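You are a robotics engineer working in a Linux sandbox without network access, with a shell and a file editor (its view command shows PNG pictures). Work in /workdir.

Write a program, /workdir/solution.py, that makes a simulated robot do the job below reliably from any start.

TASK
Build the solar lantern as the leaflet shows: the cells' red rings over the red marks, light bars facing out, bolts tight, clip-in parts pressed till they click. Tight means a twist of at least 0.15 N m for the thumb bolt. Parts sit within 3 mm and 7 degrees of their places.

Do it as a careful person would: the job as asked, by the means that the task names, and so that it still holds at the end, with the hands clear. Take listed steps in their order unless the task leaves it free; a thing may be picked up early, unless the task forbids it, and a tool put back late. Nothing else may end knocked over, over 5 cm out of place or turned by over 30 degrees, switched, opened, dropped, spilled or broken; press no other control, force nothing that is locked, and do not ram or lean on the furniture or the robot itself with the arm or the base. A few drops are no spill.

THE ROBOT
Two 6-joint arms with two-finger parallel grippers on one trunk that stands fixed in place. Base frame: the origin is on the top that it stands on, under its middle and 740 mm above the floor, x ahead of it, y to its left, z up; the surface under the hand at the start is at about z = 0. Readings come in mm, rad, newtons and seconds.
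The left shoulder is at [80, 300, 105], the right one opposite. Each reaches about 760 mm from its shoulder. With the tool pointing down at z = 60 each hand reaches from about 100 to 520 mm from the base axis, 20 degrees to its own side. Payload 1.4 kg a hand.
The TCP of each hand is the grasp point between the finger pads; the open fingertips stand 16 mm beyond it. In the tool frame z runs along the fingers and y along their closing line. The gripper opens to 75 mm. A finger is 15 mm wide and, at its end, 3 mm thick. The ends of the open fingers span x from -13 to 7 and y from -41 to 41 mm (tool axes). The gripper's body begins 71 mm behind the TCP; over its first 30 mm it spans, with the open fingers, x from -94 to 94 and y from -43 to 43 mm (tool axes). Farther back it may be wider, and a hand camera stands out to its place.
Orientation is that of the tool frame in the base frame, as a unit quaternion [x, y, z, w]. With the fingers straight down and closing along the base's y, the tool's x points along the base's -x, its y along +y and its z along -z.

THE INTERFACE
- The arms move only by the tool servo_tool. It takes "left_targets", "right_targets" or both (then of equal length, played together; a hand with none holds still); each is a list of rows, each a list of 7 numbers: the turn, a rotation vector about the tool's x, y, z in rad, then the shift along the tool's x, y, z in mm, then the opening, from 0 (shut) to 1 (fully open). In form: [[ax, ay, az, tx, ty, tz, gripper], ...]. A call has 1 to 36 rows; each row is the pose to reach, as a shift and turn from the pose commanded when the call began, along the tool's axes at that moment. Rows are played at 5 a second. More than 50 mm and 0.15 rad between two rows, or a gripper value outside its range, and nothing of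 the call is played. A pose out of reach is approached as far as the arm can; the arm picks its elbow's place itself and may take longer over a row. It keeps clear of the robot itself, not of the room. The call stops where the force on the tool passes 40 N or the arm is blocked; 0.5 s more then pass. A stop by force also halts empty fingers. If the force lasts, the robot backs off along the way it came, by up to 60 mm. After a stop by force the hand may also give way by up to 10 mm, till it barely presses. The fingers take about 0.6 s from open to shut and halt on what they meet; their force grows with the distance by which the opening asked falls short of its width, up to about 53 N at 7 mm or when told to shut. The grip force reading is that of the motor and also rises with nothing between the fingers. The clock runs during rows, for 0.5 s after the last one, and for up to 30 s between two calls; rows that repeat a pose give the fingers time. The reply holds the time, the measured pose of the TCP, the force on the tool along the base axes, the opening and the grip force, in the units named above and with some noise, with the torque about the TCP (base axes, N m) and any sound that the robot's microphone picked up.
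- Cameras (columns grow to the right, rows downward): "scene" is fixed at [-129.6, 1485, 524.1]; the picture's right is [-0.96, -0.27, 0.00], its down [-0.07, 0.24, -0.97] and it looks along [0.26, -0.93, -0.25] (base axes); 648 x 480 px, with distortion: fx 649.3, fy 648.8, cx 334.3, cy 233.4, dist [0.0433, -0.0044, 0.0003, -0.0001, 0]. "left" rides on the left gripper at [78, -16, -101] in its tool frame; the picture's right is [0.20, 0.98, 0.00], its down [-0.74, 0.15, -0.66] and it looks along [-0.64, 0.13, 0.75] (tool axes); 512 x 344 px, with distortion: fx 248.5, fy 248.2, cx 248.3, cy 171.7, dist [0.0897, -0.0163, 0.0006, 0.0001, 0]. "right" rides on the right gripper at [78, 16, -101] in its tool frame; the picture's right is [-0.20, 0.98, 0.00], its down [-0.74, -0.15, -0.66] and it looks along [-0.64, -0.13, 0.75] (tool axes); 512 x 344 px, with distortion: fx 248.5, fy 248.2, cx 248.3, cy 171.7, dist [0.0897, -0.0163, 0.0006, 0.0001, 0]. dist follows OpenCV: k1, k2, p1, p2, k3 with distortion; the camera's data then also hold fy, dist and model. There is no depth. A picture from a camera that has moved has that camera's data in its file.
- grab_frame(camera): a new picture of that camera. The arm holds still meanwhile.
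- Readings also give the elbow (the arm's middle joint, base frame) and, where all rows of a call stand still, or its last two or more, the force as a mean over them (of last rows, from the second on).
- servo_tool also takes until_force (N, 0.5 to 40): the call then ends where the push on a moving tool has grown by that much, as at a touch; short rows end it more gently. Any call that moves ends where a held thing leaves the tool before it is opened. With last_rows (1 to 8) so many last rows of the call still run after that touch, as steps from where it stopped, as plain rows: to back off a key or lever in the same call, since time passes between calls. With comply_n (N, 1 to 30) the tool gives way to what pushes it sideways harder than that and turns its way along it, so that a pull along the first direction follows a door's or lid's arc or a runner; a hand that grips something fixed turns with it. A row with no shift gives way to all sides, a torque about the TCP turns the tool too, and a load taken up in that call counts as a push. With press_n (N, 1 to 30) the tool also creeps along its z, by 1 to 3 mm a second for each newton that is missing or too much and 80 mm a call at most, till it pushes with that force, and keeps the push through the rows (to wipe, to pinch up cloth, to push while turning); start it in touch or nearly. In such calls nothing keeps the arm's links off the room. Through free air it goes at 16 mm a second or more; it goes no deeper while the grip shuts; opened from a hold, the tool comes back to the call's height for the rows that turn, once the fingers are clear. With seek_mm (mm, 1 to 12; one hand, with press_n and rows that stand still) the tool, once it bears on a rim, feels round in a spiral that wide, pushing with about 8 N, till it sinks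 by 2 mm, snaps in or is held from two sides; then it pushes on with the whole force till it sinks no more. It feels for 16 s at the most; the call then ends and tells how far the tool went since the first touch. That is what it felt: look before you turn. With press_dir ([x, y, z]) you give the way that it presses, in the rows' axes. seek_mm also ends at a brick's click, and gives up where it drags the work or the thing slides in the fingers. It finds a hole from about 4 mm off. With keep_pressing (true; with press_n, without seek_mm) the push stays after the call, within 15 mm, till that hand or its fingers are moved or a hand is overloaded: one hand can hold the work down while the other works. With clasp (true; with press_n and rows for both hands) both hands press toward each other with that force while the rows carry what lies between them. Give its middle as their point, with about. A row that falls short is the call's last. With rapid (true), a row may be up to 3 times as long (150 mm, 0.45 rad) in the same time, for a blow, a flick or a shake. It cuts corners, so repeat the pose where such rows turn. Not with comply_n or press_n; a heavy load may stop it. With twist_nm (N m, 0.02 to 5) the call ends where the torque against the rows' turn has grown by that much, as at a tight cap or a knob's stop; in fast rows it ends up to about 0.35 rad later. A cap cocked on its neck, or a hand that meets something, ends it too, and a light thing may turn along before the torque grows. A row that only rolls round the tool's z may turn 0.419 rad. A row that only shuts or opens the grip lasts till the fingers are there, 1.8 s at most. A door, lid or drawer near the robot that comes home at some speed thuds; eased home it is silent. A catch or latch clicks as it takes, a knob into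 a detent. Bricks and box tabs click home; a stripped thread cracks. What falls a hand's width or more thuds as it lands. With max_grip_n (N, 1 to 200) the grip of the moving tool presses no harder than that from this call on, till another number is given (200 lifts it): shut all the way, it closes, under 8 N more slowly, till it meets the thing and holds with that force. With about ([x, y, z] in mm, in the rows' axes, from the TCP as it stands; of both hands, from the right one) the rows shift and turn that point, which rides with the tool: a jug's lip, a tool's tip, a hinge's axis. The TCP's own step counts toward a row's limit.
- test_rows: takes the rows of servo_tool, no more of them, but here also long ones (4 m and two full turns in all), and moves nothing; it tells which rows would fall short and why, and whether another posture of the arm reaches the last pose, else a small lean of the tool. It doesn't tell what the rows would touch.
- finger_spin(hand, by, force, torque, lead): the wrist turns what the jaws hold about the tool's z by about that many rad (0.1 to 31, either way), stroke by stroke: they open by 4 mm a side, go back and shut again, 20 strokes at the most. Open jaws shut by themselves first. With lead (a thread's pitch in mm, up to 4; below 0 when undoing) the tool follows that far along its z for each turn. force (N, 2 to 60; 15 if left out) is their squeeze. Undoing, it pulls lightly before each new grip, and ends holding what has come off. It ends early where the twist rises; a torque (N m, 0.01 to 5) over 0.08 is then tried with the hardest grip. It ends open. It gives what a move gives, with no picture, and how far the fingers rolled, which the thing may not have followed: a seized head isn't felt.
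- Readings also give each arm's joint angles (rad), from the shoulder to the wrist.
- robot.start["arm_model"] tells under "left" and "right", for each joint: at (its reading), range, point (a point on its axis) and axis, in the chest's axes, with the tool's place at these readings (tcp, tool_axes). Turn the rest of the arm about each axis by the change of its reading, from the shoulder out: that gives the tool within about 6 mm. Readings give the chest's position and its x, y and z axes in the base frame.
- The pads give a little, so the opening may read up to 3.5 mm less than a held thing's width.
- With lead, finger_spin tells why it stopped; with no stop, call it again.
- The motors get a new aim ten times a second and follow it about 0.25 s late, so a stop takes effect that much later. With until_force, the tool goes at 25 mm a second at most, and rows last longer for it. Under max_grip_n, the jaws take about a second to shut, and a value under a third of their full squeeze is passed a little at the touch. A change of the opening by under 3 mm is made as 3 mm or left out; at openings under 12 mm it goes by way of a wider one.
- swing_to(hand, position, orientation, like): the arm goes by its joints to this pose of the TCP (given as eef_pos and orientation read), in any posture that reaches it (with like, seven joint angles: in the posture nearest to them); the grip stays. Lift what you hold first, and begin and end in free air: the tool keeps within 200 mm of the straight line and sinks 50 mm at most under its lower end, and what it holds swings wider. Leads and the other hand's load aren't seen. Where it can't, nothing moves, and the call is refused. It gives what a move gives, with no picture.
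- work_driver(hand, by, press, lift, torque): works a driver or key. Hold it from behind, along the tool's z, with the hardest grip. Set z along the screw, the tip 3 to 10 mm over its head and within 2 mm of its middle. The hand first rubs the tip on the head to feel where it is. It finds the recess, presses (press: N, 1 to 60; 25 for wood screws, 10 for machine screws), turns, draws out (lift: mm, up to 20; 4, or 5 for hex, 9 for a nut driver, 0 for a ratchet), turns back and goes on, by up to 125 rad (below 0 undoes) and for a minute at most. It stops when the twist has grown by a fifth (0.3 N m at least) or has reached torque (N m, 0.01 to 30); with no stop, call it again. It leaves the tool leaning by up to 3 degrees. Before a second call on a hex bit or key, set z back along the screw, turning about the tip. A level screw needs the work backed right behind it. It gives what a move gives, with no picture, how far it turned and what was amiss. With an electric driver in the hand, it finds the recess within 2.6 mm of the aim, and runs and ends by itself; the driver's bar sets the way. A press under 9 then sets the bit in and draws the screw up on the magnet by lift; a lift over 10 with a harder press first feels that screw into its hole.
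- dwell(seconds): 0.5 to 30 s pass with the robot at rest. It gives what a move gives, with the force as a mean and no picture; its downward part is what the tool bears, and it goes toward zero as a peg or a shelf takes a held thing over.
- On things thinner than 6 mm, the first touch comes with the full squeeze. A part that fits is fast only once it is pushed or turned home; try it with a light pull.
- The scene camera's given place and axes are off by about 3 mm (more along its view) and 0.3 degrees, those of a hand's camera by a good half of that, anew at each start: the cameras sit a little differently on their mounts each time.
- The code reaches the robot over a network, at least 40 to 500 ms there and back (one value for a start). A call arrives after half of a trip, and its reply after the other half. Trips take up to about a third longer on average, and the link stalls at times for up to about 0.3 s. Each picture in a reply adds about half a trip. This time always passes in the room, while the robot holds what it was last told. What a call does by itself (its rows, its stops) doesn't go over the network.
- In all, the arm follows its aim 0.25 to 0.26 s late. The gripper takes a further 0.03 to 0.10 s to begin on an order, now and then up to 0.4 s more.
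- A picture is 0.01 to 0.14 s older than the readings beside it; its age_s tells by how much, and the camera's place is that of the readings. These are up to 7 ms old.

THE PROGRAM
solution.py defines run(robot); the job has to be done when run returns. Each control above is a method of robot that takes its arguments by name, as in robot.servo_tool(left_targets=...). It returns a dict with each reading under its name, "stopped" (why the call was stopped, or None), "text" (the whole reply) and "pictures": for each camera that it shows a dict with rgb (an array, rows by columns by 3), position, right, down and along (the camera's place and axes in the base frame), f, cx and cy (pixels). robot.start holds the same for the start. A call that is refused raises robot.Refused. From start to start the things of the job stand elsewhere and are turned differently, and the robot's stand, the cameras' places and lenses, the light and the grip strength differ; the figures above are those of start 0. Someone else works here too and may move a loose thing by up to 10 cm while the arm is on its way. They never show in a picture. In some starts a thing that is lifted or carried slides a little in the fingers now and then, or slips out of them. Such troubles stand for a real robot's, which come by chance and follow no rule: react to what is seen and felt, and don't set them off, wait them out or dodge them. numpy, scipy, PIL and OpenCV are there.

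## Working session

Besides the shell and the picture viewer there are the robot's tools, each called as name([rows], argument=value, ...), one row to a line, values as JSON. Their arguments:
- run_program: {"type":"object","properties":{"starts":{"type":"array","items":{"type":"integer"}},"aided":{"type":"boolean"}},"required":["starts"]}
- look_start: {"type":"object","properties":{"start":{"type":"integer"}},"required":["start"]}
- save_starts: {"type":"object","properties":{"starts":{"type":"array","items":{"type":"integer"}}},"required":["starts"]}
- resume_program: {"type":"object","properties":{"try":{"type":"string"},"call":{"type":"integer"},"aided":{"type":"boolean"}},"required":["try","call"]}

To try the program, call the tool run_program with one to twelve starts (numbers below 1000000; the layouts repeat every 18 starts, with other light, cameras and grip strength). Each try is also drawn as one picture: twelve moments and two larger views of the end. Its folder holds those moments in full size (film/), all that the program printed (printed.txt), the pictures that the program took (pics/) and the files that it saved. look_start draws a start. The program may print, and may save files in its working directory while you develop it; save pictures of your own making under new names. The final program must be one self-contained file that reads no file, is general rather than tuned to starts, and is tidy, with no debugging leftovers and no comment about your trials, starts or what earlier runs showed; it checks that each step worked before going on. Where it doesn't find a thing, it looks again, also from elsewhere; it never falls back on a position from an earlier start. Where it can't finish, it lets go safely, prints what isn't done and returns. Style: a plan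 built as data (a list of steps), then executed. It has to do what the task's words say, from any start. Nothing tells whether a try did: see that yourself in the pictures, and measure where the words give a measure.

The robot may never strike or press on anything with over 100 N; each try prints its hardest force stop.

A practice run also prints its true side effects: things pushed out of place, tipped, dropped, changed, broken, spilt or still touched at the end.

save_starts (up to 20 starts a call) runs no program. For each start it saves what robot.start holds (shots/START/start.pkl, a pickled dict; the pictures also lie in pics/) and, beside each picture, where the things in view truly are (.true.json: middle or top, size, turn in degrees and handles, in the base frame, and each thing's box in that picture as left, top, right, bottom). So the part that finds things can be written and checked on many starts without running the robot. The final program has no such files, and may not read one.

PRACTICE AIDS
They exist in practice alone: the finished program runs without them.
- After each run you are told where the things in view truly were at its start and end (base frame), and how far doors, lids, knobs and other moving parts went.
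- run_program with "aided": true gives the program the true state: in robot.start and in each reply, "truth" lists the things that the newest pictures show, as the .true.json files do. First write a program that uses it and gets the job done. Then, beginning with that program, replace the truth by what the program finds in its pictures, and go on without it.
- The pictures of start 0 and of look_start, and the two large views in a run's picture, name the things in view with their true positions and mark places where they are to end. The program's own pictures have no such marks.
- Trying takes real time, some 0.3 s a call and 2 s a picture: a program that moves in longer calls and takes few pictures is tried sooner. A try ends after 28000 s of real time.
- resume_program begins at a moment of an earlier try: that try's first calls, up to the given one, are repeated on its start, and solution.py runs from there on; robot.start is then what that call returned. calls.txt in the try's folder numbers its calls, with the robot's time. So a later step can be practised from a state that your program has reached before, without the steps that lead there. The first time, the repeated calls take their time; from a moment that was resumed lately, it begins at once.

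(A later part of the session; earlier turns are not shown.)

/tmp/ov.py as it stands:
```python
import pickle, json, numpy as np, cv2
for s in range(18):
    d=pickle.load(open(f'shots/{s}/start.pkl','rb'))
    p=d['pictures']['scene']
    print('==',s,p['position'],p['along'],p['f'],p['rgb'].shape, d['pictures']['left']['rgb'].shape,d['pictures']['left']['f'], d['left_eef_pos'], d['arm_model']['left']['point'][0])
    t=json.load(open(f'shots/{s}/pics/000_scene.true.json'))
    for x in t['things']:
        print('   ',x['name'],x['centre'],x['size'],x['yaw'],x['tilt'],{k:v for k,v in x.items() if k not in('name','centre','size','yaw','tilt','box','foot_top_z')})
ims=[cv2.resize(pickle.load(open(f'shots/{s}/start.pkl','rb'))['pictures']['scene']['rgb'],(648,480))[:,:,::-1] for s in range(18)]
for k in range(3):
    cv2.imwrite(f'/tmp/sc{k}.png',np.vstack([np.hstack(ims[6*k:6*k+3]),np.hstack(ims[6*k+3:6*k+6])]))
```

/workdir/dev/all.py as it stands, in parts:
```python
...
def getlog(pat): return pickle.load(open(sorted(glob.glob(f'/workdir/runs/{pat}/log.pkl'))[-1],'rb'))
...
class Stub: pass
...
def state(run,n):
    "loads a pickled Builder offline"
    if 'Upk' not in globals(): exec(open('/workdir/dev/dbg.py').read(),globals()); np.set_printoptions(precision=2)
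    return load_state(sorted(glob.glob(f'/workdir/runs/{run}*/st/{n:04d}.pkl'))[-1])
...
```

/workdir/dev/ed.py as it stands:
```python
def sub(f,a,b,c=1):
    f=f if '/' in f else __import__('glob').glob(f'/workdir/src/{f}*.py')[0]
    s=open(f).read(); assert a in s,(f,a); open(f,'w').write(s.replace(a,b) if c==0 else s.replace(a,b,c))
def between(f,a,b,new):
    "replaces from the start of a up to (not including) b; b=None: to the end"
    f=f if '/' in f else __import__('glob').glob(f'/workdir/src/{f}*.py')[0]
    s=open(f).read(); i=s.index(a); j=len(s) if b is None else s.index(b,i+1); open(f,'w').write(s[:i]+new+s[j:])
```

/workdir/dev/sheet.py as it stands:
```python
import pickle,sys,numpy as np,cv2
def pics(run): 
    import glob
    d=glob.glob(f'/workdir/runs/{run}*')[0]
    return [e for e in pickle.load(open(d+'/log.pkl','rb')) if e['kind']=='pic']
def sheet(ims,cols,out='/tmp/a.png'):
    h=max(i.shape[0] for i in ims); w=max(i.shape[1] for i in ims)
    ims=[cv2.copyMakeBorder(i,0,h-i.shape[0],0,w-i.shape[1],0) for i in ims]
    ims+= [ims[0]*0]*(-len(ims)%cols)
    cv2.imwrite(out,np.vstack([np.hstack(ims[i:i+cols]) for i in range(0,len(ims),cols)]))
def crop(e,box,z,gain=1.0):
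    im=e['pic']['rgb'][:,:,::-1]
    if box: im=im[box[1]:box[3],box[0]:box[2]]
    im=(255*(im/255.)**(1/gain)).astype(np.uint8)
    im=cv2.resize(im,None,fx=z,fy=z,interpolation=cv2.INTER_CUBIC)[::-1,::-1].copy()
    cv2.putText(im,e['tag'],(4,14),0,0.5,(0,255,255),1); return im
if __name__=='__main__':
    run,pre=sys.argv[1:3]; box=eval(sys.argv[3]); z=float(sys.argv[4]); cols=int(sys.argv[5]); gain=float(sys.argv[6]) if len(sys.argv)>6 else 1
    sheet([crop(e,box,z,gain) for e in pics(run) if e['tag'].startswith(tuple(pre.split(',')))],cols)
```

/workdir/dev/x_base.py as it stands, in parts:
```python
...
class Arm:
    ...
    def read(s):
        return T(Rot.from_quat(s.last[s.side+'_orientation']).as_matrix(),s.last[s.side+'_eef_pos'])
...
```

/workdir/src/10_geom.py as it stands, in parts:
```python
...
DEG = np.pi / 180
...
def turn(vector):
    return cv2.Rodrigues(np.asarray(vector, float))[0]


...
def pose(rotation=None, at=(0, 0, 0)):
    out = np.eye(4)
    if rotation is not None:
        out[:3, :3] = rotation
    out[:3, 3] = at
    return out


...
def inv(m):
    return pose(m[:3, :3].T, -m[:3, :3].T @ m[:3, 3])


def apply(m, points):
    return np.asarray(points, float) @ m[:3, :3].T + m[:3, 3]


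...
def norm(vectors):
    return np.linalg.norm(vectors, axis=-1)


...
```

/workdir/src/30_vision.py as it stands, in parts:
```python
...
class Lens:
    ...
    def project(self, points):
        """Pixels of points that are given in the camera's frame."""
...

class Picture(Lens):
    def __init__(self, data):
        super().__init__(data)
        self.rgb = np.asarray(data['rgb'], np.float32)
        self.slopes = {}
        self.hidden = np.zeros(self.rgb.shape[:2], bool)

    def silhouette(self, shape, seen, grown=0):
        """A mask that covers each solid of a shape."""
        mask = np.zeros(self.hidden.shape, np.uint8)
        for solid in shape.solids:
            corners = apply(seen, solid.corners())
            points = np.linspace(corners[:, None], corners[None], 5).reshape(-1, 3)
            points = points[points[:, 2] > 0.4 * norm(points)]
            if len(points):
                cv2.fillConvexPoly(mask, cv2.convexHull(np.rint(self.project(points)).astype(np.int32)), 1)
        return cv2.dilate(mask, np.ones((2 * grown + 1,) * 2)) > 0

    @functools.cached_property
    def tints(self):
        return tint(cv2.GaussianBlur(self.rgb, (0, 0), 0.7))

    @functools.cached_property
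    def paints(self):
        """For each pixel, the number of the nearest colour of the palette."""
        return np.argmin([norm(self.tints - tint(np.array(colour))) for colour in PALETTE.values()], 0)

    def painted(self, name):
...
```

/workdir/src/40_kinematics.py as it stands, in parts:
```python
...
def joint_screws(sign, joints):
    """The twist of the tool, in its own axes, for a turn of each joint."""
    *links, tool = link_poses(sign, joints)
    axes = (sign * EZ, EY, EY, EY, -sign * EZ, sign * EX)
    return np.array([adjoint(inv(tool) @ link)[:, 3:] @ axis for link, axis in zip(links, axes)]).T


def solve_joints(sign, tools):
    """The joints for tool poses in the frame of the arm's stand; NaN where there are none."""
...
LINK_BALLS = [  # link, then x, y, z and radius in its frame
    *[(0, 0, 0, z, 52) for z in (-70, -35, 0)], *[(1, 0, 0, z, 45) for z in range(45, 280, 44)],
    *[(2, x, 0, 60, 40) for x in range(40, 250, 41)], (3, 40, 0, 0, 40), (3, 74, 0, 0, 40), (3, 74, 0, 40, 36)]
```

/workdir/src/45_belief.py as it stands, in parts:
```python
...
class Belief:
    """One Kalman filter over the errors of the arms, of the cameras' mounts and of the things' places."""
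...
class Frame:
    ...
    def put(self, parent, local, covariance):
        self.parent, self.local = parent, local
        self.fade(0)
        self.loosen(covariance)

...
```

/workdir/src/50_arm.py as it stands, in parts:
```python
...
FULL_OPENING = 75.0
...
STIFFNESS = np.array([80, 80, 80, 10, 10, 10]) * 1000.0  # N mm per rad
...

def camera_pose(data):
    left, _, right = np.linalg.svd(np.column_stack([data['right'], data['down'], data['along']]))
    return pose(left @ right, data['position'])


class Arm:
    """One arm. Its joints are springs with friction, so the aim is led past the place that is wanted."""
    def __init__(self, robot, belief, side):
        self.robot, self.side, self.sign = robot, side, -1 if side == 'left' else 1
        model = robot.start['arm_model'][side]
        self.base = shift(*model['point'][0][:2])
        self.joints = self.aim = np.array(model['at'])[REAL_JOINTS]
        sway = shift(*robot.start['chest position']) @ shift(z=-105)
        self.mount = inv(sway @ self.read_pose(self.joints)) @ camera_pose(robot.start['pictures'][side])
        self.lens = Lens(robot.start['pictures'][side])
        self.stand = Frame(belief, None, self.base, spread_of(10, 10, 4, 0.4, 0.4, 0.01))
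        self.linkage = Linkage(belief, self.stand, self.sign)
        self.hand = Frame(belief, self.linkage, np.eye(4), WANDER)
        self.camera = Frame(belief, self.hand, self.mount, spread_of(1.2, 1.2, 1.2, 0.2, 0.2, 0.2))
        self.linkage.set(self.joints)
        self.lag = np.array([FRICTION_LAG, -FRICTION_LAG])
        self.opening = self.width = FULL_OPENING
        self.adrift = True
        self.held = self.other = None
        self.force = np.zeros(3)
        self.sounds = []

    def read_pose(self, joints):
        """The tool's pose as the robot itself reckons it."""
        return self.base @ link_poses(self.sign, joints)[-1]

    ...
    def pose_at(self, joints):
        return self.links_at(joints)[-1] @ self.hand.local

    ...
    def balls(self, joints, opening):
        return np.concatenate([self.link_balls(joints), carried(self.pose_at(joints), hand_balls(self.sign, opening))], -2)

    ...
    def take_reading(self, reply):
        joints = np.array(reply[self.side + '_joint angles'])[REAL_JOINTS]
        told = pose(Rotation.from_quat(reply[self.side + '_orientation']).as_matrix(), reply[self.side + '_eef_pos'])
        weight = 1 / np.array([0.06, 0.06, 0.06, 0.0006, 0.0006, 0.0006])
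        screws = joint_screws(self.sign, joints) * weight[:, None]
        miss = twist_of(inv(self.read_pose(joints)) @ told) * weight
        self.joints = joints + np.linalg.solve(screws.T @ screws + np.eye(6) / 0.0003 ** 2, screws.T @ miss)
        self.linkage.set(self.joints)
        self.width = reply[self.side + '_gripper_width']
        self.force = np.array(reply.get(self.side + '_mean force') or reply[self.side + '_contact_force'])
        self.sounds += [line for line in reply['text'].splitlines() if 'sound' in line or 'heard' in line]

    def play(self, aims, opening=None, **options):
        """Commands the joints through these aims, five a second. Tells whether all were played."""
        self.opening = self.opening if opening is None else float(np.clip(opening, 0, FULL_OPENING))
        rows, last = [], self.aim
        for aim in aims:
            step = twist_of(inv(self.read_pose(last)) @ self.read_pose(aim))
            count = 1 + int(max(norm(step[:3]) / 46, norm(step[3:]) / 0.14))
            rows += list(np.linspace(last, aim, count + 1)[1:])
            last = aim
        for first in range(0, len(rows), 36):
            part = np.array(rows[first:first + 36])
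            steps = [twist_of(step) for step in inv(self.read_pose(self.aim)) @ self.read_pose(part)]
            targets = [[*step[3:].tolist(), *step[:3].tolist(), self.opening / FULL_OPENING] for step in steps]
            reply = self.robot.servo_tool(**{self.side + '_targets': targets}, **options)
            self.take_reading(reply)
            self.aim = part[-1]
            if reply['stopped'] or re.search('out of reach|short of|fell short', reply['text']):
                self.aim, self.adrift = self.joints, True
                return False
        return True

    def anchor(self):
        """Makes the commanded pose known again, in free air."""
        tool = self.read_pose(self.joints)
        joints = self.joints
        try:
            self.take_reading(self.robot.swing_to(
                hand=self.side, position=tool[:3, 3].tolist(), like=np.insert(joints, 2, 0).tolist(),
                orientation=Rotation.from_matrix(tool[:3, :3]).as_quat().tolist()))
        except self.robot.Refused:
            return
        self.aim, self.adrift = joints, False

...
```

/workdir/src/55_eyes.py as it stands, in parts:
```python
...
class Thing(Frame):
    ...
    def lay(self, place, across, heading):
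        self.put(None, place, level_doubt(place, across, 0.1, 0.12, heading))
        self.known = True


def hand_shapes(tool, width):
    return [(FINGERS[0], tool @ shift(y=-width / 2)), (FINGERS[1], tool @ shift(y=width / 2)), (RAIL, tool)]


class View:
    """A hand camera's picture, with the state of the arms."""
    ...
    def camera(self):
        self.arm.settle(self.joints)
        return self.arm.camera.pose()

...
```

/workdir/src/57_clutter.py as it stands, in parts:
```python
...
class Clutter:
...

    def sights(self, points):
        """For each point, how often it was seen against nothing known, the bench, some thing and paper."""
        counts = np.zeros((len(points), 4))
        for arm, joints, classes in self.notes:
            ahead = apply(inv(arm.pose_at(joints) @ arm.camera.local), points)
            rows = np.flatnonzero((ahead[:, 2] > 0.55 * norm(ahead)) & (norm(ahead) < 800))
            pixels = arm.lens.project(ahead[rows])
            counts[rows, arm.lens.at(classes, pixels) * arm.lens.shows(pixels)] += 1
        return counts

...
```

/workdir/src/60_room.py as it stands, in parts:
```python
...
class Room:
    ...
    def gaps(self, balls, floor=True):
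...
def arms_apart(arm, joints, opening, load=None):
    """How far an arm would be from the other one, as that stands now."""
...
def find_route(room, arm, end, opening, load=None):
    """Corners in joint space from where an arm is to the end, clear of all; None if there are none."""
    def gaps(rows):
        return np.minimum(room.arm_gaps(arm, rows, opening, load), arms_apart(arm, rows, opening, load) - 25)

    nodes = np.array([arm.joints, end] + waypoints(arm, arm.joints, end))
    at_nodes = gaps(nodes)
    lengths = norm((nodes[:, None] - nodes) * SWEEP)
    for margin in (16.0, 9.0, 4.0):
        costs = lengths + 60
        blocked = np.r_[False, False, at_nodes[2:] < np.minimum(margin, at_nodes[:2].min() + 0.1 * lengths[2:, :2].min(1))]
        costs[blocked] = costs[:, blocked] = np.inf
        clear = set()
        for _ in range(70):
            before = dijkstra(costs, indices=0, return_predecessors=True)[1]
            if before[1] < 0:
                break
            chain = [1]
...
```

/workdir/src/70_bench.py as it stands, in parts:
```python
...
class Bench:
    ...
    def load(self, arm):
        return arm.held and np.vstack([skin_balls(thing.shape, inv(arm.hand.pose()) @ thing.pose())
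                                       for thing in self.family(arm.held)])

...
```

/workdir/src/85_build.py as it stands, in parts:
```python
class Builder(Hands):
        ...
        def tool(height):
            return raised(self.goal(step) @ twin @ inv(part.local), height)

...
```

```bash
cd /workdir; ls runs; ls runs/013_start0 | head -20; head -60 runs/013_start0/dbg.txt; cat dev/all.py dev/ov.py
```

```text
002_start1
003_start0
004_start0
005_start0
006_start0
007_start0
008_start0
008_start9
009_start1
009_start10
009_start11
009_start12
009_start13
009_start2
009_start3
009_start4
009_start5
009_start6
009_start7
009_start8
010_start14
010_start15
010_start16
010_start17
011_start0
011_start1
012_start0
013_start0
calls.txt
dbg.txt
film
film.png
log.pkl
ov
pics
printed.txt
solution.py
st
34 plan shift foot left c4.0 w56 | lean 0 x0 o74 c1.0 | lean 0 x0 o68 c1.0
36 pre l 0.83 [-0.7  1.2  0.  -0.  -0.1 -0.1]
40 at [-0.1 -0.2 -1.   0.2  0.  -0.1]
41 width 55.80 56
43 # stopped in row 4 (left hand): the held thing left the tool; the commanded pose is now the measured one
46 sight l 0.09 [ 0.1  0.  21.5  3.1  0.   0. ]
48 down [ 1.2  0.3  9.4 -0.  -0.   0. ]
52 after l 0.18 [1.2 0.3 0.  0.  0.  0.3]
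52 STATE survey t=84
52 plan first cell left c5.7 w65 | lean 0 x0 o75 c0.9 | lean 0 x0 o75 c1.6
54 pre l 0.70 [-0.6 -1.   0.4  0.   1.1  1.3]
57 at [-0.2 -0.8  0.4  0.   0.1 -0. ]
58 width 64.00 65.00
63 sight l [0.14 0.63] [ 0.2  0.1 17.4  2.2  2.3 -0. ]
63 sight r [0.23 0.49] [ 0.2  0.1 17.4  2.2  2.3 -0. ]
63 offset [-1.7 -0.4 21.4 -0.   0.2 -2. ]
67 over [-1.  -0.2 10.6 -0.   0.1  0.1]
68 down [-0.3  0.2  9.9 -0.1  0.1  0.1]
69 spiral [-0.3  0.1 10.1 -0.3  0.4  0.2]
70 spiral [-1.4 -0.8 10.2 -0.3  0.3  0. ]
71 home [-1.4 -0.7 10.  -0.2  0.3 -0. ]
72 pushed [-0.8  0.3 -2.6] [-0.6  1.2 26.5]
73 let off [-0.   0.4 -0.8] [-1.5  2.8  4.4]
73 pressed [-1.4 -0.5  9.2 -0.9  0.1 -0.3]
78 after l [0.18 0.59] [-0.   0.   7.2  0.3  1.4  0. ]
78 after r [0.21 0.62] [-0.   0.   8.4  0.2  0.8  0.1]
78 STATE first cell t=112
78 plan shift cell left c4.2 w65 | lean 6 x0 o75 c1.1 | lean 6 x0 o75 c0.6
80 pre l 0.79 [ 0.2 -0.4  0.1 -0.1  0.   0.1]
83 at [ 0.  -1.   0.2  0.2  0.2  0.1]
84 width 64.00 65.00
87 sight l 0.61 [-0.6  0.1 15.5  2.2 -2.2 -0.1]
89 down [-0.1  0.3  1.3  0.   0.  -0. ]
93 after l 0.58 [0.2 0.9 0.  0.  0.  0.4]
93 plan second cell left c5.8 w65 | lean 0 x0 o75 c0.9 | lean 0 x0 o75 c1.7
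95 pre l 0.75 [-0.6 -0.8  0.   0.   0.1 -0.8]
98 at [ 0.6  0.3  0.3 -0.1 -0.1 -0.3]
99 width 63.80 65.00
104 sight l [0.13 0.52] [-0.4 -0.1 18.1 -2.2 -2.2 -0. ]
104 sight r [0.29 0.63] [-0.5 -0.  18.2 -2.2 -2.2 -0. ]
104 offset [-2.5 -1.4 23.  -0.9  1.9 -0.3]
108 over [ 0.  -1.  12.5 -0.  -0.   0. ]
109 down [ 2.  -0.8  9.5 -0.4 -0.3  0.2]
110 spiral [ 2.  -1.1  9.6 -0.5 -0.1 -0.1]
111 spiral [ 1.  -1.9  9.8 -0.5 -0.4  0.3]
112 home [ 0.8 -1.9  9.5 -0.6 -0.4  0.2]
113 pushed [-2.4  1.3 -2.4] [ 1.1 -0.6 28.4]
114 let off [-0.1  0.6  0.2] [ 2.6 -1.3  6.8]
114 pressed [ 0.8 -1.5  9.7 -1.1 -0.7  0.1]
119 after l [0.09 0.02] [-0. -0.  0.  0.  0.  0.]
119 after r [0.30 0.22] [-0. -0.  0.  0.  0.  0.]
119 STATE second cell t=154
119 plan dimmer board left c7.9 w13 | lean 6 x0 o31 c0.8 | lean 6 x0 o16 c3.7
121 pre l 0.64 [ 0.8  0.4 -0.2  0.2 -0.5  1.3]
124 at [ 0.6  0.1  0.1  0.2  0.  -0.3]
125 width 11.80 13
130 sight l [0.12 0.46] [ 0.1 -0.  21.   2.2 -2.2 -0.1]
130 sight r [0.20 0.40] [ 0.1 -0.  21.   2.2 -2.2 -0.1]
130 offset [-4.5  1.8 19.   0.   0.2 -0.1]
134 over [-2.   0.9  5.6  0.3  0.3 -0. ]
import os; os.environ['OMP_NUM_THREADS']=os.environ['OPENBLAS_NUM_THREADS']='1'
import glob,pickle,sys,time,json
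for f in sorted(glob.glob('/workdir/src/*.py')): exec(compile(open(f).read(),f,'exec'))
cv2.setNumThreads(1)
np.set_printoptions(precision=2,suppress=True,linewidth=170)
sys.path.insert(0,'/workdir/dev')
from sheet import sheet
def getlog(pat): return pickle.load(open(sorted(glob.glob(f'/workdir/runs/{pat}/log.pkl'))[-1],'rb'))
def survey_log(s): return getlog(f'00[89]_start{s}' if s<14 else f'010_start{s}')
def truths(log):
    T={}
    for n,k,r in log:
        for x in r.get('truth') or []: T[(x['name'],tuple(x['centre']))]=x
    return list(T.values())
def overlay(view,things,z=2,box=None,gain=1.3,tag='',only=None):
    pic=view.picture; cam=view.camera(); P=[]
    for t in things:
        if t.known and (only is None or t in only) and view.share_in_sight(t.shape,t.pose())>0:
            P.append(Outline(pic,cam,view.scene(t,things),0,2.0).pixels)
    P=np.vstack(P) if P else np.zeros((0,2))
    if box is None: box=(0,0,512,290) if only is None or not len(P) else np.r_[np.maximum(P.min(0)-15,0),np.minimum(P.max(0)+15,pic.size)].astype(int)
    if z>50: z=min(z/(box[2]-box[0]),0.75*z/(box[3]-box[1]))
    im=(255*(pic.rgb[box[1]:box[3],box[0]:box[2],::-1]/255)**(1/gain)).astype(np.uint8)
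    im=cv2.resize(im,None,fx=z,fy=z,interpolation=cv2.INTER_CUBIC)
    for p in P:
        q=(p-box[:2]+0.5)*z-0.5
        cv2.circle(im,tuple(int(v) for v in np.rint(q*16)),9,(255,0,255),-1,cv2.LINE_AA,4)
    im=im[::-1,::-1].copy(); cv2.putText(im,tag,(4,14),0,0.5,(0,255,255),1); return im
class Stub: pass
def replay_survey(s):
    log=survey_log(s); R=Stub(); R.start=log[0][2]; B=Belief(); A={k:Arm(R,B,k) for k in('left','right')}; views=[]; A['left'].other,A['right'].other=A['right'],A['left']
    for n,k,r in log[1:]:
        if n=='grab_frame': views.append(View(A[k['camera']],r['pictures'][k['camera']]))
        else: [a.take_reading(r) for a in A.values()]
    return log,B,A,views
def compare(view,things,t,size=200,tag=''):
    "real crop beside rendered crop"
    pic=view.picture; cam=view.camera(); P=pic.project(apply(inv(cam)@t.pose(),t.shape.skin)); c=(P.min(0)+P.max(0))/2; h=(P.max(0)-P.min(0)).max()/2+6
    g=np.linspace(h,-h,size); px=np.stack(np.meshgrid(g,g),-1)+c
    real=lookup(pic.rgb,px,cv2.INTER_CUBIC); col=trace(view.scene(t,things),cam[:3,3],pic.rays(px)@cam[:3,:3].T)[1].reshape(size,size,3)
    im=np.clip(np.vstack([real,col])[...,::-1],0,255).astype(np.uint8).copy(); cv2.putText(im,tag,(2,12),0,0.45,(0,255,255),1); return im
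def draw_map(C,things,tag='',z=3):
    C.distance(np.zeros((1,3))); h=C.heights
    im=np.zeros(h.shape+(3,),np.uint8); im[C.bare]=(80,80,20); im[h>0]=cv2.applyColorMap(np.clip(h,0,255).astype(np.uint8),cv2.COLORMAP_AUTUMN)[h>0]; im[h>160]=(200,200,200)
    im=cv2.resize(im,None,fx=z,fy=z,interpolation=cv2.INTER_NEAREST)
    for t in things:
        if t.known:
            for p in apply(t.pose(),t.shape.skin):
                q=((p-GRID_LOW)/CELL+0.5)*z; im[int(np.clip(q[0],0,im.shape[0]-1)),int(np.clip(q[1],0,im.shape[1]-1))]=(255,255,0) if t.kind not in('handle','core','knob','stopper','disc','globe') else (255,0,255)
    im=im[::-1,::-1].copy(); cv2.putText(im,tag,(4,14),0,0.5,(0,255,255),1); return im
def state(run,n):
    "loads a pickled Builder offline"
    if 'Upk' not in globals(): exec(open('/workdir/dev/dbg.py').read(),globals()); np.set_printoptions(precision=2)
    return load_state(sorted(glob.glob(f'/workdir/runs/{run}*/st/{n:04d}.pkl'))[-1])
def why(end,arm,G):
    t,c=end.survey(arm,G); rows=np.flatnonzero(np.isfinite(c.min((1,2))))
    o=best_options(end,arm,G,rows,t,c) if len(rows) else []
    return {int(r):x.cost for r,x in zip(rows,o) if x.cost<np.inf},len(rows)
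import sys,glob,numpy as np,cv2
sys.path.insert(0,'/workdir/dev')
from sheet import sheet
# usage: ov.py run first last [cols] [size] [plain|full]
run=sorted(glob.glob(f'/workdir/runs/{sys.argv[1]}*'))[-1]; a,b=int(sys.argv[2]),int(sys.argv[3]); cols=int(sys.argv[4]) if len(sys.argv)>4 else 5; S=int(sys.argv[5]) if len(sys.argv)>5 else 340
opt=' '.join(sys.argv[6:]); ims=[]
for f in sorted(glob.glob(run+'/ov/*.npz')):
    name=f.split('/')[-1][:-4]
    if not a<=int(name[:4])<=b: continue
    if 'only=' in opt and not any(k in name for k in opt.split('only=')[1].split()[0].split(',')): continue
    d=np.load(f); rgb=d['rgb']; Ps=[d[k] for k in d.files if k!='rgb' and len(d[k])]
    P=Ps[-1] if Ps else np.array([[0,0],[511,343.]])
    c=(P.min(0)+P.max(0))/2; h=max((P.max(0)-P.min(0)).max()/2+25,55)
    if 'full' in opt: c=np.array([256,172.]); h=256
    z=S/(2*h); M=np.array([[-z,0,S/2+z*c[0]],[0,-z,S/2+z*c[1]]])
    im=cv2.warpAffine((255*(rgb[...,::-1]/255)**(1/1.3)).astype(np.uint8),M,(S,S),flags=cv2.INTER_CUBIC)
    for k,Q in enumerate(Ps if 'plain' not in opt else []):
        for p in Q@M[:,:2].T+M[:,2]: cv2.circle(im,tuple(int(v) for v in np.rint(p*16)),10,(255,0,255) if k==len(Ps)-1 else (255,255,0),-1,cv2.LINE_AA,4)
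    cv2.putText(im,name,(4,14),0,0.5,(0,255,255),1); ims.append(im)
sheet(ims,cols)
```

View /workdir/start0/pics/000_scene.png

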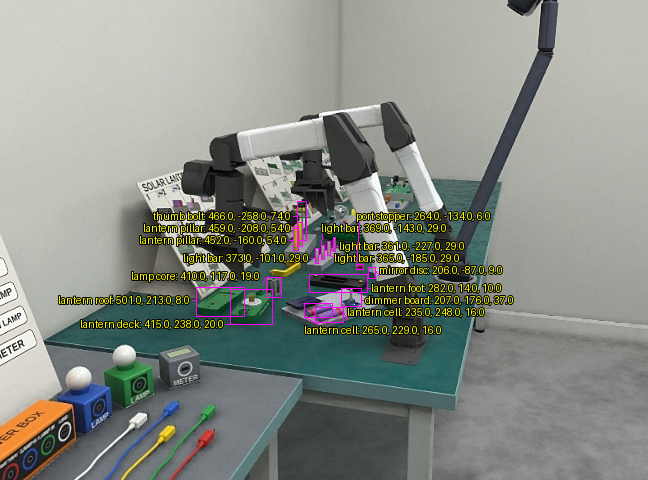

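```bash
cd /workdir; ls pics | head; ls /tmp/*.png | head -30; for r in 003 004 005; do echo $r; ls runs/${r}*/pics | wc -l; done; sed -n 60,140p runs/013_start0/dbg.txt | cut -c1-170
```

```text
/tmp/a.png
/tmp/b.png
/tmp/sc0.png
/tmp/sc1.png
/tmp/sc2.png
003
12
004
66
005
70
134 over [-2.   0.9  5.6  0.3  0.3 -0. ]
135 down [ 0.   0.7  1.6 -0.2 -0.   0.2]
136 spiral [ 0.4  0.8  1.7 -0.3 -0.2  0.3]
137 spiral [ 0.2  0.5  1.6 -0.2  0.2 -0.1]
138 pushed [-1.9  0.8 -2.9] [ 1.3 -0.4 23. ]
139 let off [-0.6  0.2 -1.1] [-0.2  0.8  5. ]
139 pressed [-0.4  0.4  0.5 -1.   0.3  0.1]
144 after l [0.16 0.28] [0. 0. 0. 0. 0. 0.]
144 after r [0.24 0.49] [0. 0. 0. 0. 0. 0.]
144 STATE dimmer board t=176
144 plan deck left c2.9 w56 | lean 12 x0 o74 c0.8 | lean 12 x0 o68 c0.6
146 pre l 0.61 [ 0.5  3.2 -0.  -0.   0.1  0.3]
151 at [ 0.5  0.  -0.1 -0.2  0.2  0.1]
152 width 55.80 56
158 sight l [None 0.39] [-2.9 -0.  22.3 -3.1  0.  -0.3]
158 sight r [0.25 0.39] [-2.9 -0.  22.3 -3.1  0.  -0.3]
158 offset [-3.5  4.1 38.5  0.4  0.9  0.1]
162 over [-0.9  1.4 33.9  0.4 -0.1 -0.1]
163 down [-0.9  1.4 22.5  0.   0.4  0.3]
164 home [ 6.7 -0.7  7.2  0.2 -2.4 -0.3]
165 pushed [-3.3  4.2 -5.4] [ 0.6  0.3 24.3]
166 let off [-0.2  0.7 -0.6] [-0.6  0.6  5.6]
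166 pressed [ 6.4 -0.1  6.6 -0.  -2.2  0.1]
171 after l [None 0.48 0.49] [0. 0. 0. 0. 0. 0.]
171 after r [0.26 0.47 0.38] [0. 0. 0. 0. 0. 0.]
171 STATE deck t=214
171 plan shift stopper right c5.7 w20 | lean 0 x0 o38 c1.2 | lean 0 x0 o32 c1.1
174 pre r 0.82 [-0.   0.5 -1.3  0.6  0.1  0. ]
179 at [ 1.7 -1.   1.   0.2  0.6 -0.3]
180 width 19.00 20
183 sight r 0.54 [-13.2  -0.   11.5  -2.1  -0.   -2.3]
185 down [ 0.1  2.  -2.6 -0.   0.   0. ]
189 after r 0.79 [-0.   2.1 -1.3 -0.3  0.1  0. ]
189 plan port stopper right c10.2 w20 | lean 36 x0 o38 c1.9 | lean 54 x3 o32 c4.5
191 pre r 0.71 [-0.   0.4  0.9 -0.2  0.  -0. ]
196 at [-0.5  0.8 -1.5 -0.1  0.2 -0.2]
197 width 18.80 20
203 sight r [0.17 0.37 0.41] [ 8.5 -0.  22.4  0.  -2.2  0. ]
203 sight l [0.16 0.58 0.32] [ 8.5 -0.  22.3  0.  -2.2  0. ]
203 offset [-4.8 -6.2 12.9  7.5  6.   1.7]
207 over [ 0.6  0.6  9.3  0.3 -0.2  0. ]
208 down [ 0.4  3.4  8.2  1.3 -0.4 -0.3]
209 spiral [-0.9  2.1  7.7  0.4  0.3 -0.4]
210 spiral [-1.4  1.3  7.6  0.3  0.1 -0.3]
215 after r [0.24 0.15 0.03] [-0.3  2.5  4.4 -9.1 -3.  -0.6]
215 after l [0.15 0.18 0.05] [-0.3  2.5  4.4 -9.1 -3.  -0.6]
215 STATE port stopper t=268
215 plan dimmer knob left c4.8 w15 | lean 6 x0 o33 c1.1 | lean 10 x0 o27 c1.0
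216 # left hand out of reach, approached as far as the arm can: row 9 (row 9: the arm would meet the other arm; short by 4.0 mm and 0.017 rad)
217 REFUSED swing_to it found no way there; nothing moved
218 # left hand out of reach, approached as far as the arm can: row 1 (row 1: the arm would meet the other arm; short by 37.0 mm and 0.105 rad)
219 REFUSED swing_to it found no way there; nothing moved
220 # left hand out of reach, approached as far as the arm can: row 1 (row 1: the arm would meet the other arm; short by 37.0 mm and 0.105 rad)
```

```bash
cd /workdir; cat dev/sheet.py; python3 - <<'P'
import pickle,glob,numpy as np,cv2,sys
sys.path.insert(0,'dev')
from sheet import sheet
for r in ('004','005','003'):
    log=pickle.load(open(glob.glob(f'runs/{r}*/log.pkl')[0],'rb'))
    sc=[]
    for i,(n,k,x) in enumerate(log):
        if n=='grab_frame':
            p=x['pictures'][k['camera']]; rgb=np.asarray(p['rgb']); sc.append(((rgb.min(2)>165).mean(),i,k['camera']))
    print(r,[(round(a,2),b,c) for a,b,c in sorted(sc)[::-1][:8]])
P
```

```text
import pickle,sys,numpy as np,cv2
def pics(run): 
    import glob
    d=glob.glob(f'/workdir/runs/{run}*')[0]
    return [e for e in pickle.load(open(d+'/log.pkl','rb')) if e['kind']=='pic']
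def sheet(ims,cols,out='/tmp/a.png'):
    h=max(i.shape[0] for i in ims); w=max(i.shape[1] for i in ims)
    ims=[cv2.copyMakeBorder(i,0,h-i.shape[0],0,w-i.shape[1],0) for i in ims]
    ims+= [ims[0]*0]*(-len(ims)%cols)
    cv2.imwrite(out,np.vstack([np.hstack(ims[i:i+cols]) for i in range(0,len(ims),cols)]))
def crop(e,box,z,gain=1.0):
    im=e['pic']['rgb'][:,:,::-1]
    if box: im=im[box[1]:box[3],box[0]:box[2]]
    im=(255*(im/255.)**(1/gain)).astype(np.uint8)
    im=cv2.resize(im,None,fx=z,fy=z,interpolation=cv2.INTER_CUBIC)[::-1,::-1].copy()
    cv2.putText(im,e['tag'],(4,14),0,0.5,(0,255,255),1); return im
if __name__=='__main__':
    run,pre=sys.argv[1:3]; box=eval(sys.argv[3]); z=float(sys.argv[4]); cols=int(sys.argv[5]); gain=float(sys.argv[6]) if len(sys.argv)>6 else 1
    sheet([crop(e,box,z,gain) for e in pics(run) if e['tag'].startswith(tuple(pre.split(',')))],cols)Traceback (most recent call last):
  File "<stdin>", line 7, in <module>
ValueError: too many values to unpack (expected 3)
```

```bash
cd /workdir; python3 - <<'P'
import sys,numpy as np,cv2
sys.path.insert(0,'dev')
from sheet import *
for r in ('003','004','005'):
    E=pics(r); sc=[((e['pic']['rgb'].min(2)>165).mean(),i,e['tag']) for i,e in enumerate(E)]
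    print(r,[(round(a,2),b,c) for a,b,c in sorted(sc)[::-1][:8]])
P
```

```text
Traceback (most recent call last):
  File "<stdin>", line 5, in <module>
  File "/workdir/dev/sheet.py", line 5, in pics
    return [e for e in pickle.load(open(d+'/log.pkl','rb')) if e['kind']=='pic']
                                   ~~~~^^^^^^^^^^^^^^^^^^^
FileNotFoundError: [Errno 2] No such file or directory: '/workdir/runs/003_start0/log.pkl'
```

```bash
cd /workdir; python3 - <<'P'
import sys,numpy as np,cv2
sys.path.insert(0,'dev')
from sheet import *
for r in ('004','005'):
    E=pics(r); sc=[((e['pic']['rgb'].min(2)>165).mean(),i,e['tag']) for i,e in enumerate(E)]
    top=sorted(sc)[::-1][:8]
    print(r,[(round(a,2),b,c) for a,b,c in top])
    if r=='004': sheet([cv2.resize(E[b]['pic']['rgb'][::-1,::-1,::-1],None,fx=1.6,fy=1.6,interpolation=cv2.INTER_CUBIC) for a,b,c in top[:4]],2)
P
```

```text
004 [(np.float64(0.27), 19, 'tray_-30_45'), (np.float64(0.26), 24, 'board_-30_45'), (np.float64(0.23), 14, 'roof_-30_45'), (np.float64(0.22), 9, 'deck_-30_45'), (np.float64(0.22), 29, 'core_-30_45'), (np.float64(0.22), 23, 'board_50_65'), (np.float64(0.21), 18, 'tray_50_65'), (np.float64(0.2), 16, 'tray_-60_65')]
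005 [(np.float64(0.28), 7, 'rack_10_40'), (np.float64(0.27), 11, 'pill_10_40'), (np.float64(0.23), 9, 'pill_10_65'), (np.float64(0.2), 10, 'pill_-50_65'), (np.float64(0.19), 16, 'bars_10_40'), (np.float64(0.18), 3, 'over_[400, -300, 0]_0'), (np.float64(0.16), 8, 'pill_60_65'), (np.float64(0.15), 1, 'over_[350, -50, 0]_0')]
```

View /tmp/a.png

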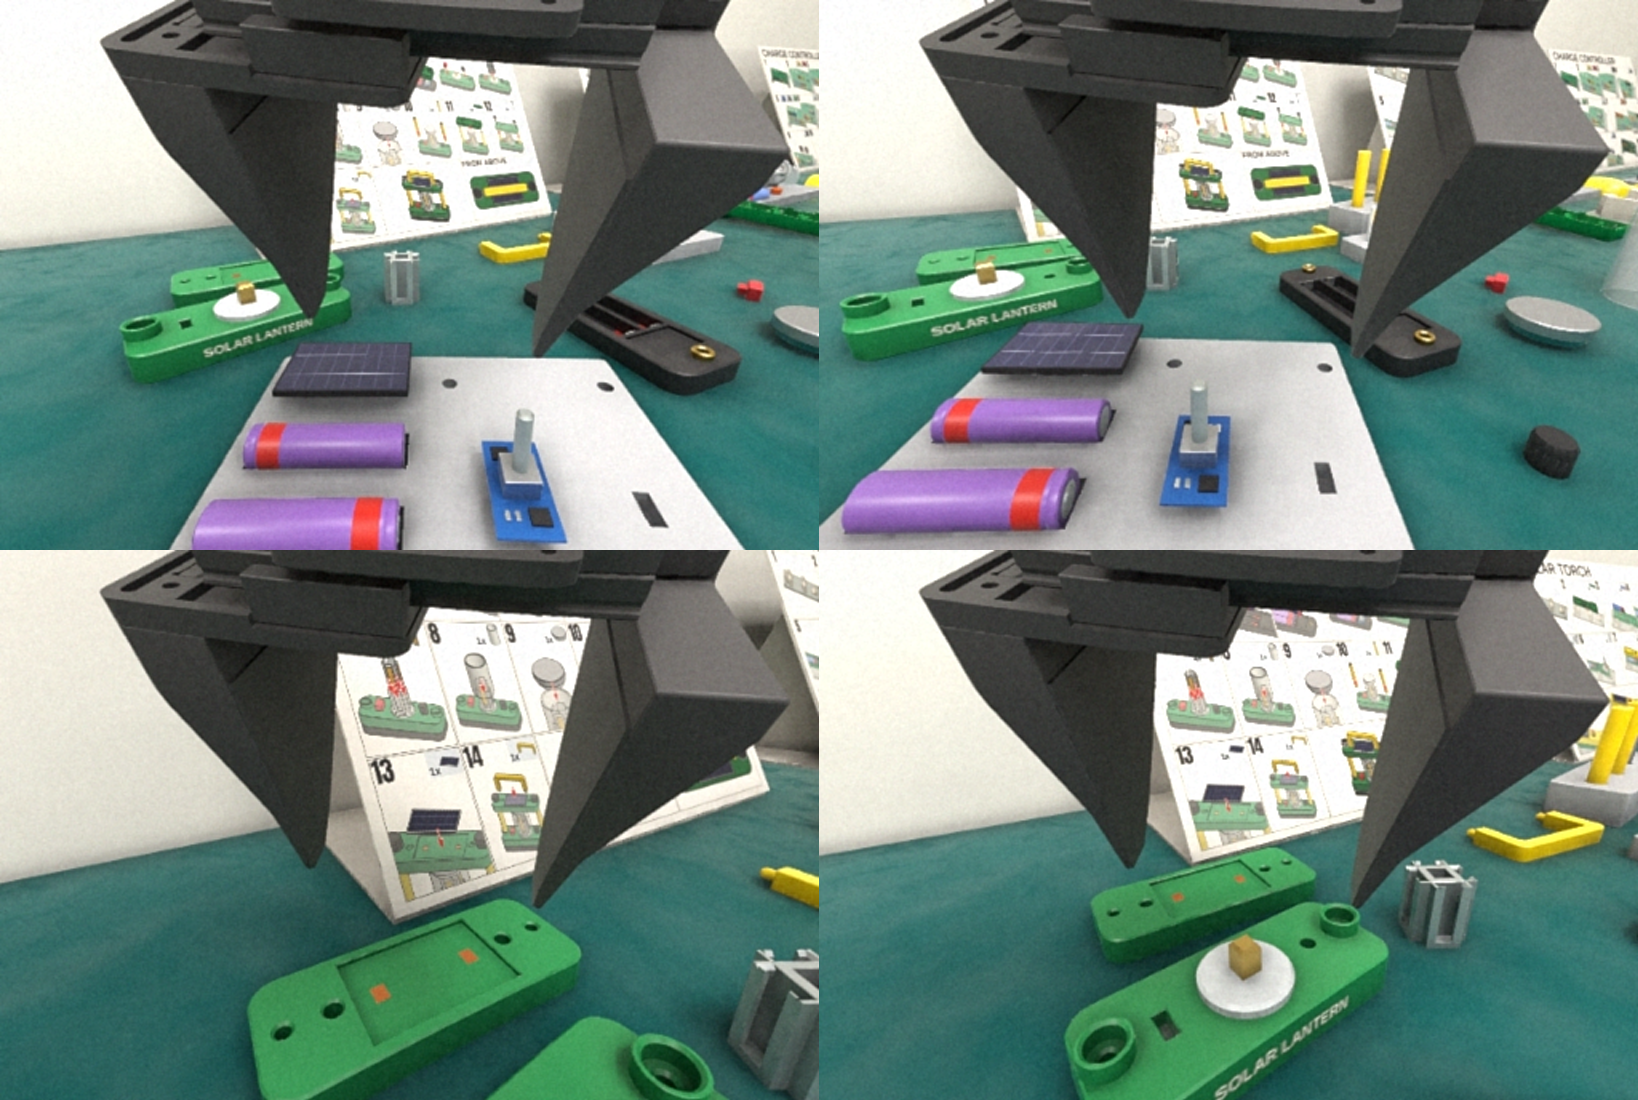

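```bash
cd /workdir; cat > /tmp/t.py <<'P'
exec(open('/workdir/dev/all.py').read())
b=state('013',215); log=getlog('013*')
L,R=b.arms
print('before',arms_apart(L,L.joints[None],L.width))
for n in range(214,219):
    name,kw,r=log[n]
    if 'text' not in r: continue
    print(n,name,r['left_eef_pos'],r['right_eef_pos'],r['left_contact_force'],r['right_contact_force'],len(kw.get('left_targets',[])))
    L.take_reading(r);R.take_reading(r)
    A=L.balls(L.joints,L.width);B=R.balls(R.joints,R.width)
    D=norm(A[:,None,:3]-B[:,:3])-A[:,None,3]-B[:,3]; i,j=np.unravel_index(D.argmin(),D.shape); print('  gap',D.min(),i,j,len(A),len(LINK_BALLS),A[i],B[j])
P
python3 /tmp/t.py; ls runs/013_start0/film
```

```text
before [106.92]
00_0s.png
01_16s.png
02_42s.png
03_93s.png
04_118s.png
05_145s.png
06_186s.png
07_227s.png
08_286s.png
09_337s.png
10_415s.png
11_468s.pngTraceback (most recent call last):
  File "/tmp/t.py", line 8, in <module>
    print(n,name,r['left_eef_pos'],r['right_eef_pos'],r['left_contact_force'],r['right_contact_force'],len(kw.get('left_targets',[])))
                 ~^^^^^^^^^^^^^^^^
KeyError: 'left_eef_pos'
```

```bash
cd /workdir; cat > /tmp/t.py <<'P'
exec(open('/workdir/dev/all.py').read())
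b=state('013',215); log=getlog('013*')
L,R=b.arms
print(log[216][2]['text']); print(len(log[216][1]['left_targets']))
print(L.hand.pose()[:3,3],R.hand.pose()[:3,3],L.joints,R.joints)
L.take_reading(log[216][2])
for read in (0,1):
    if read:
        for a in (L,R): a.linkage.errors[:]=0; a.stand.local=a.base; a.hand.local=np.eye(4)
    A=L.balls(L.joints,L.width);B=R.balls(R.joints,R.width)
    D=norm(A[:,None,:3]-B[:,:3])-A[:,None,3]-B[:,3]; i,j=np.unravel_index(D.argmin(),D.shape); print('  gap',D.min(),i,j,len(A),len(LINK_BALLS),A[i],B[j], apply(inv(L.pose_at(L.joints)),A[i,:3]), apply(inv(R.pose_at(R.joints)),B[j,:3]))
P
python3 /tmp/t.py
```

```text
time: 466.2
left_eef_pos: [268.7, 34.2, 142.5]
left_orientation: [0.69, 0.706, 0.076, 0.138]
left_contact_force: [12.8, 8.1, 20.5]
left_torque: [-0.59, 0.57, 0.12]
left_gripper_width: 31.2
left_grip_force: 0.0
left_joint angles: [1.077, 0.182, 0.0, 1.583, 1.155, 1.798, -0.497]
left_elbow: [92.2, 240.9, 365.0]
left hand out of reach, approached as far as the arm can: row 9 (row 9: the arm would meet the other arm; short by 4.0 mm and 0.017 rad)
right_eef_pos: [213.6, -0.2, 40.2]
right_orientation: [-0.205, 0.889, -0.005, 0.409]
right_contact_force: [-10.7, -6.3, -6.5]
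right_torque: [0.86, -0.81, -0.19]
right_gripper_width: 31.1
right_grip_force: 0.0
right_joint angles: [1.374, 0.084, 0.0, 2.213, 0.422, 2.323, 0.75]
right_elbow: [68.0, -258.9, 368.1]
left joints allow a turn about the tool's z of: [0.0, 0.0]
chest position: [-0.0, -0.0, 104.9]
chest axes: [[1.0, 0.0, 0.0001], [0.0, 1.0, 0.0], [-0.0001, 0.0, 1.0]]
13
[368.17  73.55  81.58] [250.17  11.8   70.34] [ 0.47  0.6   1.24  1.41  1.07 -0.88] [1.34 0.07 2.18 0.28 2.41 0.69]
  gap -22.646382720257236 204 224 244 18 [224.44  -3.88 178.08   9.04] [223.98  -7.68 183.2   20.  ] [-24.06 -25.26 -43.53] [-74. -28. -86.]
  gap -20.50824429302172 212 224 244 18 [226.53   4.95 188.86  10.94] [218.4   -1.04 186.22  20.  ] [-32.95 -27.43 -54.38] [-74. -28. -86.]
```

```bash
cd /workdir; cat > /tmp/t.py <<'P'
exec(open('/workdir/dev/all.py').read())
log=getlog('013*'); R=Stub(); R.start=log[0][2]; B=Belief(); A={k:Arm(R,B,k) for k in('left','right')}
cmd={k:None for k in A}; rows={k:[] for k in A}
for n,(name,kw,r) in enumerate(log[1:215],1):
    if name=='swing_to':
        a=A[kw['hand']]; a.take_reading(r); cmd[a.side]=pose(Rotation.from_quat(kw['orientation']).as_matrix(),kw['position'])
    elif name=='servo_tool':
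        s='left' if 'left_targets' in kw else 'right'; a=A[s]; a.take_reading(r); t=kw[s+'_targets'][-1]
        if r['stopped']: cmd[s]=None
        if cmd[s] is None: continue
        cmd[s]=cmd[s]@pose(turn(t[:3]),t[3:6]); aim=solve_joints(a.sign,inv(a.base)@cmd[s])
        T=a.read_pose(a.joints)[:3,:3]; w=np.r_[np.array(r[s+'_contact_force'])@T,1000*np.array(r[s+'_torque'])@T]
        rows[s].append(np.r_[n,(aim-a.joints)/DEG,-joint_screws(a.sign,a.joints).T@w/STIFFNESS/DEG])
for s in rows:
    D=np.array(rows[s]); print(s,len(D))
    for j in range(6):
        p=np.polyfit(D[:,7+j],D[:,1+j],1); print(j,p,'res',np.std(D[:,1+j]-np.polyval(p,D[:,7+j])).round(3),'sd',D[:,1+j].std().round(2),'raw',np.std(D[:,1+j]-D[:,7+j]).round(3))
print(np.array(rows['left'])[-40:-20])
P
python3 /tmp/t.py
```

```text
left 117
0 [0.36 0.05] res 0.195 sd 0.2 raw 0.218
1 [ 0.95 -0.05] res 0.546 sd 1.33 raw 0.55
2 [0.9  0.05] res 0.425 sd 0.96 raw 0.436
3 [ 0.1  -0.35] res 0.973 sd 1.01 raw 2.643
4 [0.84 0.02] res 0.661 sd 1.17 raw 0.687
5 [0.26 0.02] res 0.281 sd 0.3 raw 0.387
right 46
0 [ 0.15 -0.54] res 0.346 sd 0.35 raw 0.387
1 [0.69 0.25] res 0.489 sd 0.52 raw 0.496
2 [ 0.88 -0.4 ] res 0.429 sd 0.58 raw 0.432
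3 [-0.07 -0.26] res 0.688 sd 0.7 raw 2.212
4 [ 0.28 -0.01] res 0.492 sd 0.55 raw 0.809
5 [ 0.26 -0.36] res 0.524 sd 0.54 raw 0.613
[[124.    -0.     0.23   0.52  -0.55  -0.21   0.42  -0.06   0.19   0.25  -0.49   0.29  -0.1 ]
 [125.     0.01   0.16   0.52  -0.44  -0.2    0.4   -0.08   0.23   0.26  -0.56  -0.04   0.23]
 [126.    -0.12  -0.39  -0.69   0.47  -0.19  -0.22  -0.    -0.16  -0.44  -1.37  -0.01  -0.37]
 [127.     0.24   1.04   0.04   0.    -0.3   -0.26  -0.01   0.17   0.17   0.3   -0.12   0.04]
 [131.    -0.13   0.7    0.49  -0.52   0.35  -0.15   0.01   0.39   0.42   1.11  -0.17  -0.06]
 [132.     0.15   0.22  -0.16  -0.44   0.31   0.33  -0.2   -0.71  -1.22  -5.95   1.12  -0.5 ]
 [133.    -0.05  -0.68   0.31   0.31   0.28   0.29  -0.04   0.42   0.99   5.86   0.08   0.38]
 [134.     0.1   -0.73  -0.37  -0.07   0.24   0.23   0.01   0.17   0.89   6.11   0.15   0.33]
 [135.    -0.07   1.02   0.65  -0.9   -0.3   -0.29  -0.16   1.5    1.5    4.01   0.35   0.23]
 [136.    -0.08   0.72   0.56  -0.35   0.29  -0.43  -0.12   0.54  -0.02  -3.02   0.66  -0.54]
 [137.    -0.08   0.33   1.13  -0.89  -0.38  -0.05  -0.33   1.3    1.32   3.51   0.82   0.06]
 [138.     0.01   6.44   3.65  -1.94  -0.92  -0.07   0.57   6.28   4.12  -0.59  -1.8    0.38]
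 [139.     0.07   1.14   0.72  -0.23  -0.12  -0.     0.15   1.35   0.73  -1.03  -0.44  -0.15]
 [140.     0.04   0.34   0.23  -0.05   0.08  -0.03  -0.09  -0.27  -0.93  -5.62   0.33  -0.49]
 [141.     0.09   0.35   0.24  -0.04   0.04  -0.01  -0.12   0.    -0.38  -3.02   0.39  -0.47]
 [142.    -0.22  -0.67  -0.99   0.59  -0.34  -0.41   0.16  -0.06  -0.29  -1.9   -0.74  -0.08]
 [145.    -0.23  -0.69   0.51  -0.35  -0.59   0.5    0.14   0.14   0.53   3.06  -0.44  -0.26]
 [147.     0.36   0.67  -0.58  -0.39   0.22   0.48   0.01  -0.06  -0.32  -2.04  -0.56   0.62]
 [148.     0.3    0.44   0.3   -0.1   -0.3    0.34   0.09   0.18  -0.07  -1.51   0.01   0.22]
 [149.     0.34  -0.61  -0.7    0.32   0.44  -0.21   0.14  -0.53  -0.53  -0.93  -1.34   0.24]]
```

```bash
cd /workdir; cat dev/ed.py
python3 - <<'P'
import sys; sys.path.insert(0,'dev')
from ed import *
# silhouette belongs to the lens
between('30','    def silhouette(self','    @functools.cached_property\n    def tints','')
sub('30','''

class Picture(Lens):''','''
    def silhouette(self, shape, seen, grown=0):
        """A mask that covers each solid of a shape."""
        mask = np.zeros(self.size[::-1], np.uint8)
        for solid in shape.solids:
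            corners = apply(seen, solid.corners())
            points = np.linspace(corners[:, None], corners[None], 5).reshape(-1, 3)
            points = points[points[:, 2] > 0.4 * norm(points)]
            if len(points):
                cv2.fillConvexPoly(mask, cv2.convexHull(np.rint(self.project(points)).astype(np.int32)), 1)
        return cv2.dilate(mask, np.ones((2 * grown + 1,) * 2)) > 0


class Picture(Lens):''')
sub('57','''    def sights(self, points):''','''    def excuse(self, thing):
        """What the pictures show at the place of a thing that has now been found is no clutter."""
        for arm, joints, classes in self.notes:
            seen = inv(arm.pose_at(joints) @ arm.camera.local) @ thing.pose()
            classes[arm.lens.silhouette(thing.shape, seen, 5) & (classes > 1)] = 0
        self.distances = None

    def sights(self, points):''')
sub('50','''def camera_pose(data):''','''class Setback(Exception):
    """Something went wrong that another try may put right."""


def camera_pose(data):''')
sub('50','''        self.opening = self.width = FULL_OPENING''','''        self.opening = self.width = self.held_width = FULL_OPENING''')
sub('50','''        self.sounds += [line for line in reply['text'].splitlines() if 'sound' in line or 'heard' in line]
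''','''
    def order(self, control, **arguments):
        """Makes a call that moves this arm."""
        reply = getattr(self.robot, control)(**arguments)
        for arm in (self, self.other):
            if arm.side + '_joint angles' in reply:
                arm.take_reading(reply)
        self.sounds += [line for line in reply['text'].splitlines() if 'sound' in line or 'heard' in line]
        if reply['stopped'] or re.search('out of reach|short of|fell short', reply['text']):
            self.aim, self.adrift = self.joints, True
        if self.held and (self.width < self.held_width - 4 or 'left the tool' in reply['text']):
            part, self.held = self.held, None
            part.lose()
            raise Setback(f'the {part.kind} slipped out of the fingers')
        return reply
''')
sub('50','''            reply = self.robot.servo_tool(**{self.side + '_targets': targets}, **options)
            self.take_reading(reply)
            self.aim = part[-1]
            if reply['stopped'] or re.search('out of reach|short of|fell short', reply['text']):
                self.aim, self.adrift = self.joints, True
                return False
''','''            self.aim = aim = part[-1]
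            self.order('servo_tool', **{self.side + '_targets': targets}, **options)
            if self.aim is not aim:
                return False
''')
sub('50','''            self.take_reading(self.robot.swing_to(
                hand=self.side, position=tool[:3, 3].tolist(), like=np.insert(joints, 2, 0).tolist(),
                orientation=Rotation.from_matrix(tool[:3, :3]).as_quat().tolist()))
''','''            self.order('swing_to', hand=self.side, position=tool[:3, 3].tolist(), like=np.insert(joints, 2, 0).tolist(),
                       orientation=Rotation.from_matrix(tool[:3, :3]).as_quat().tolist())
''')
sub('55','''        self.known = True


def hand_shapes''','''        self.known = True

    def lose(self):
        self.put(None, self.pose(), np.zeros((6, 6)))
        self.known = self.built = False


def hand_shapes''')
sub('60','''    at_nodes = gaps(nodes)
''','''    at_nodes = gaps(nodes)
    if arms_apart(arm, nodes[1:2], opening, load)[0] < min(30, arms_apart(arm, nodes[:1], opening, load)[0] - 1):
        return None
''')
P
grep -n "known" src/*.py | wc -l
```

```text
def sub(f,a,b,c=1):
    f=f if '/' in f else __import__('glob').glob(f'/workdir/src/{f}*.py')[0]
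    s=open(f).read(); assert a in s,(f,a); open(f,'w').write(s.replace(a,b) if c==0 else s.replace(a,b,c))
def between(f,a,b,new):
    "replaces from the start of a up to (not including) b; b=None: to the end"
    f=f if '/' in f else __import__('glob').glob(f'/workdir/src/{f}*.py')[0]
    s=open(f).read(); i=s.index(a); j=len(s) if b is None else s.index(b,i+1); open(f,'w').write(s[:i]+new+s[j:])
23
```

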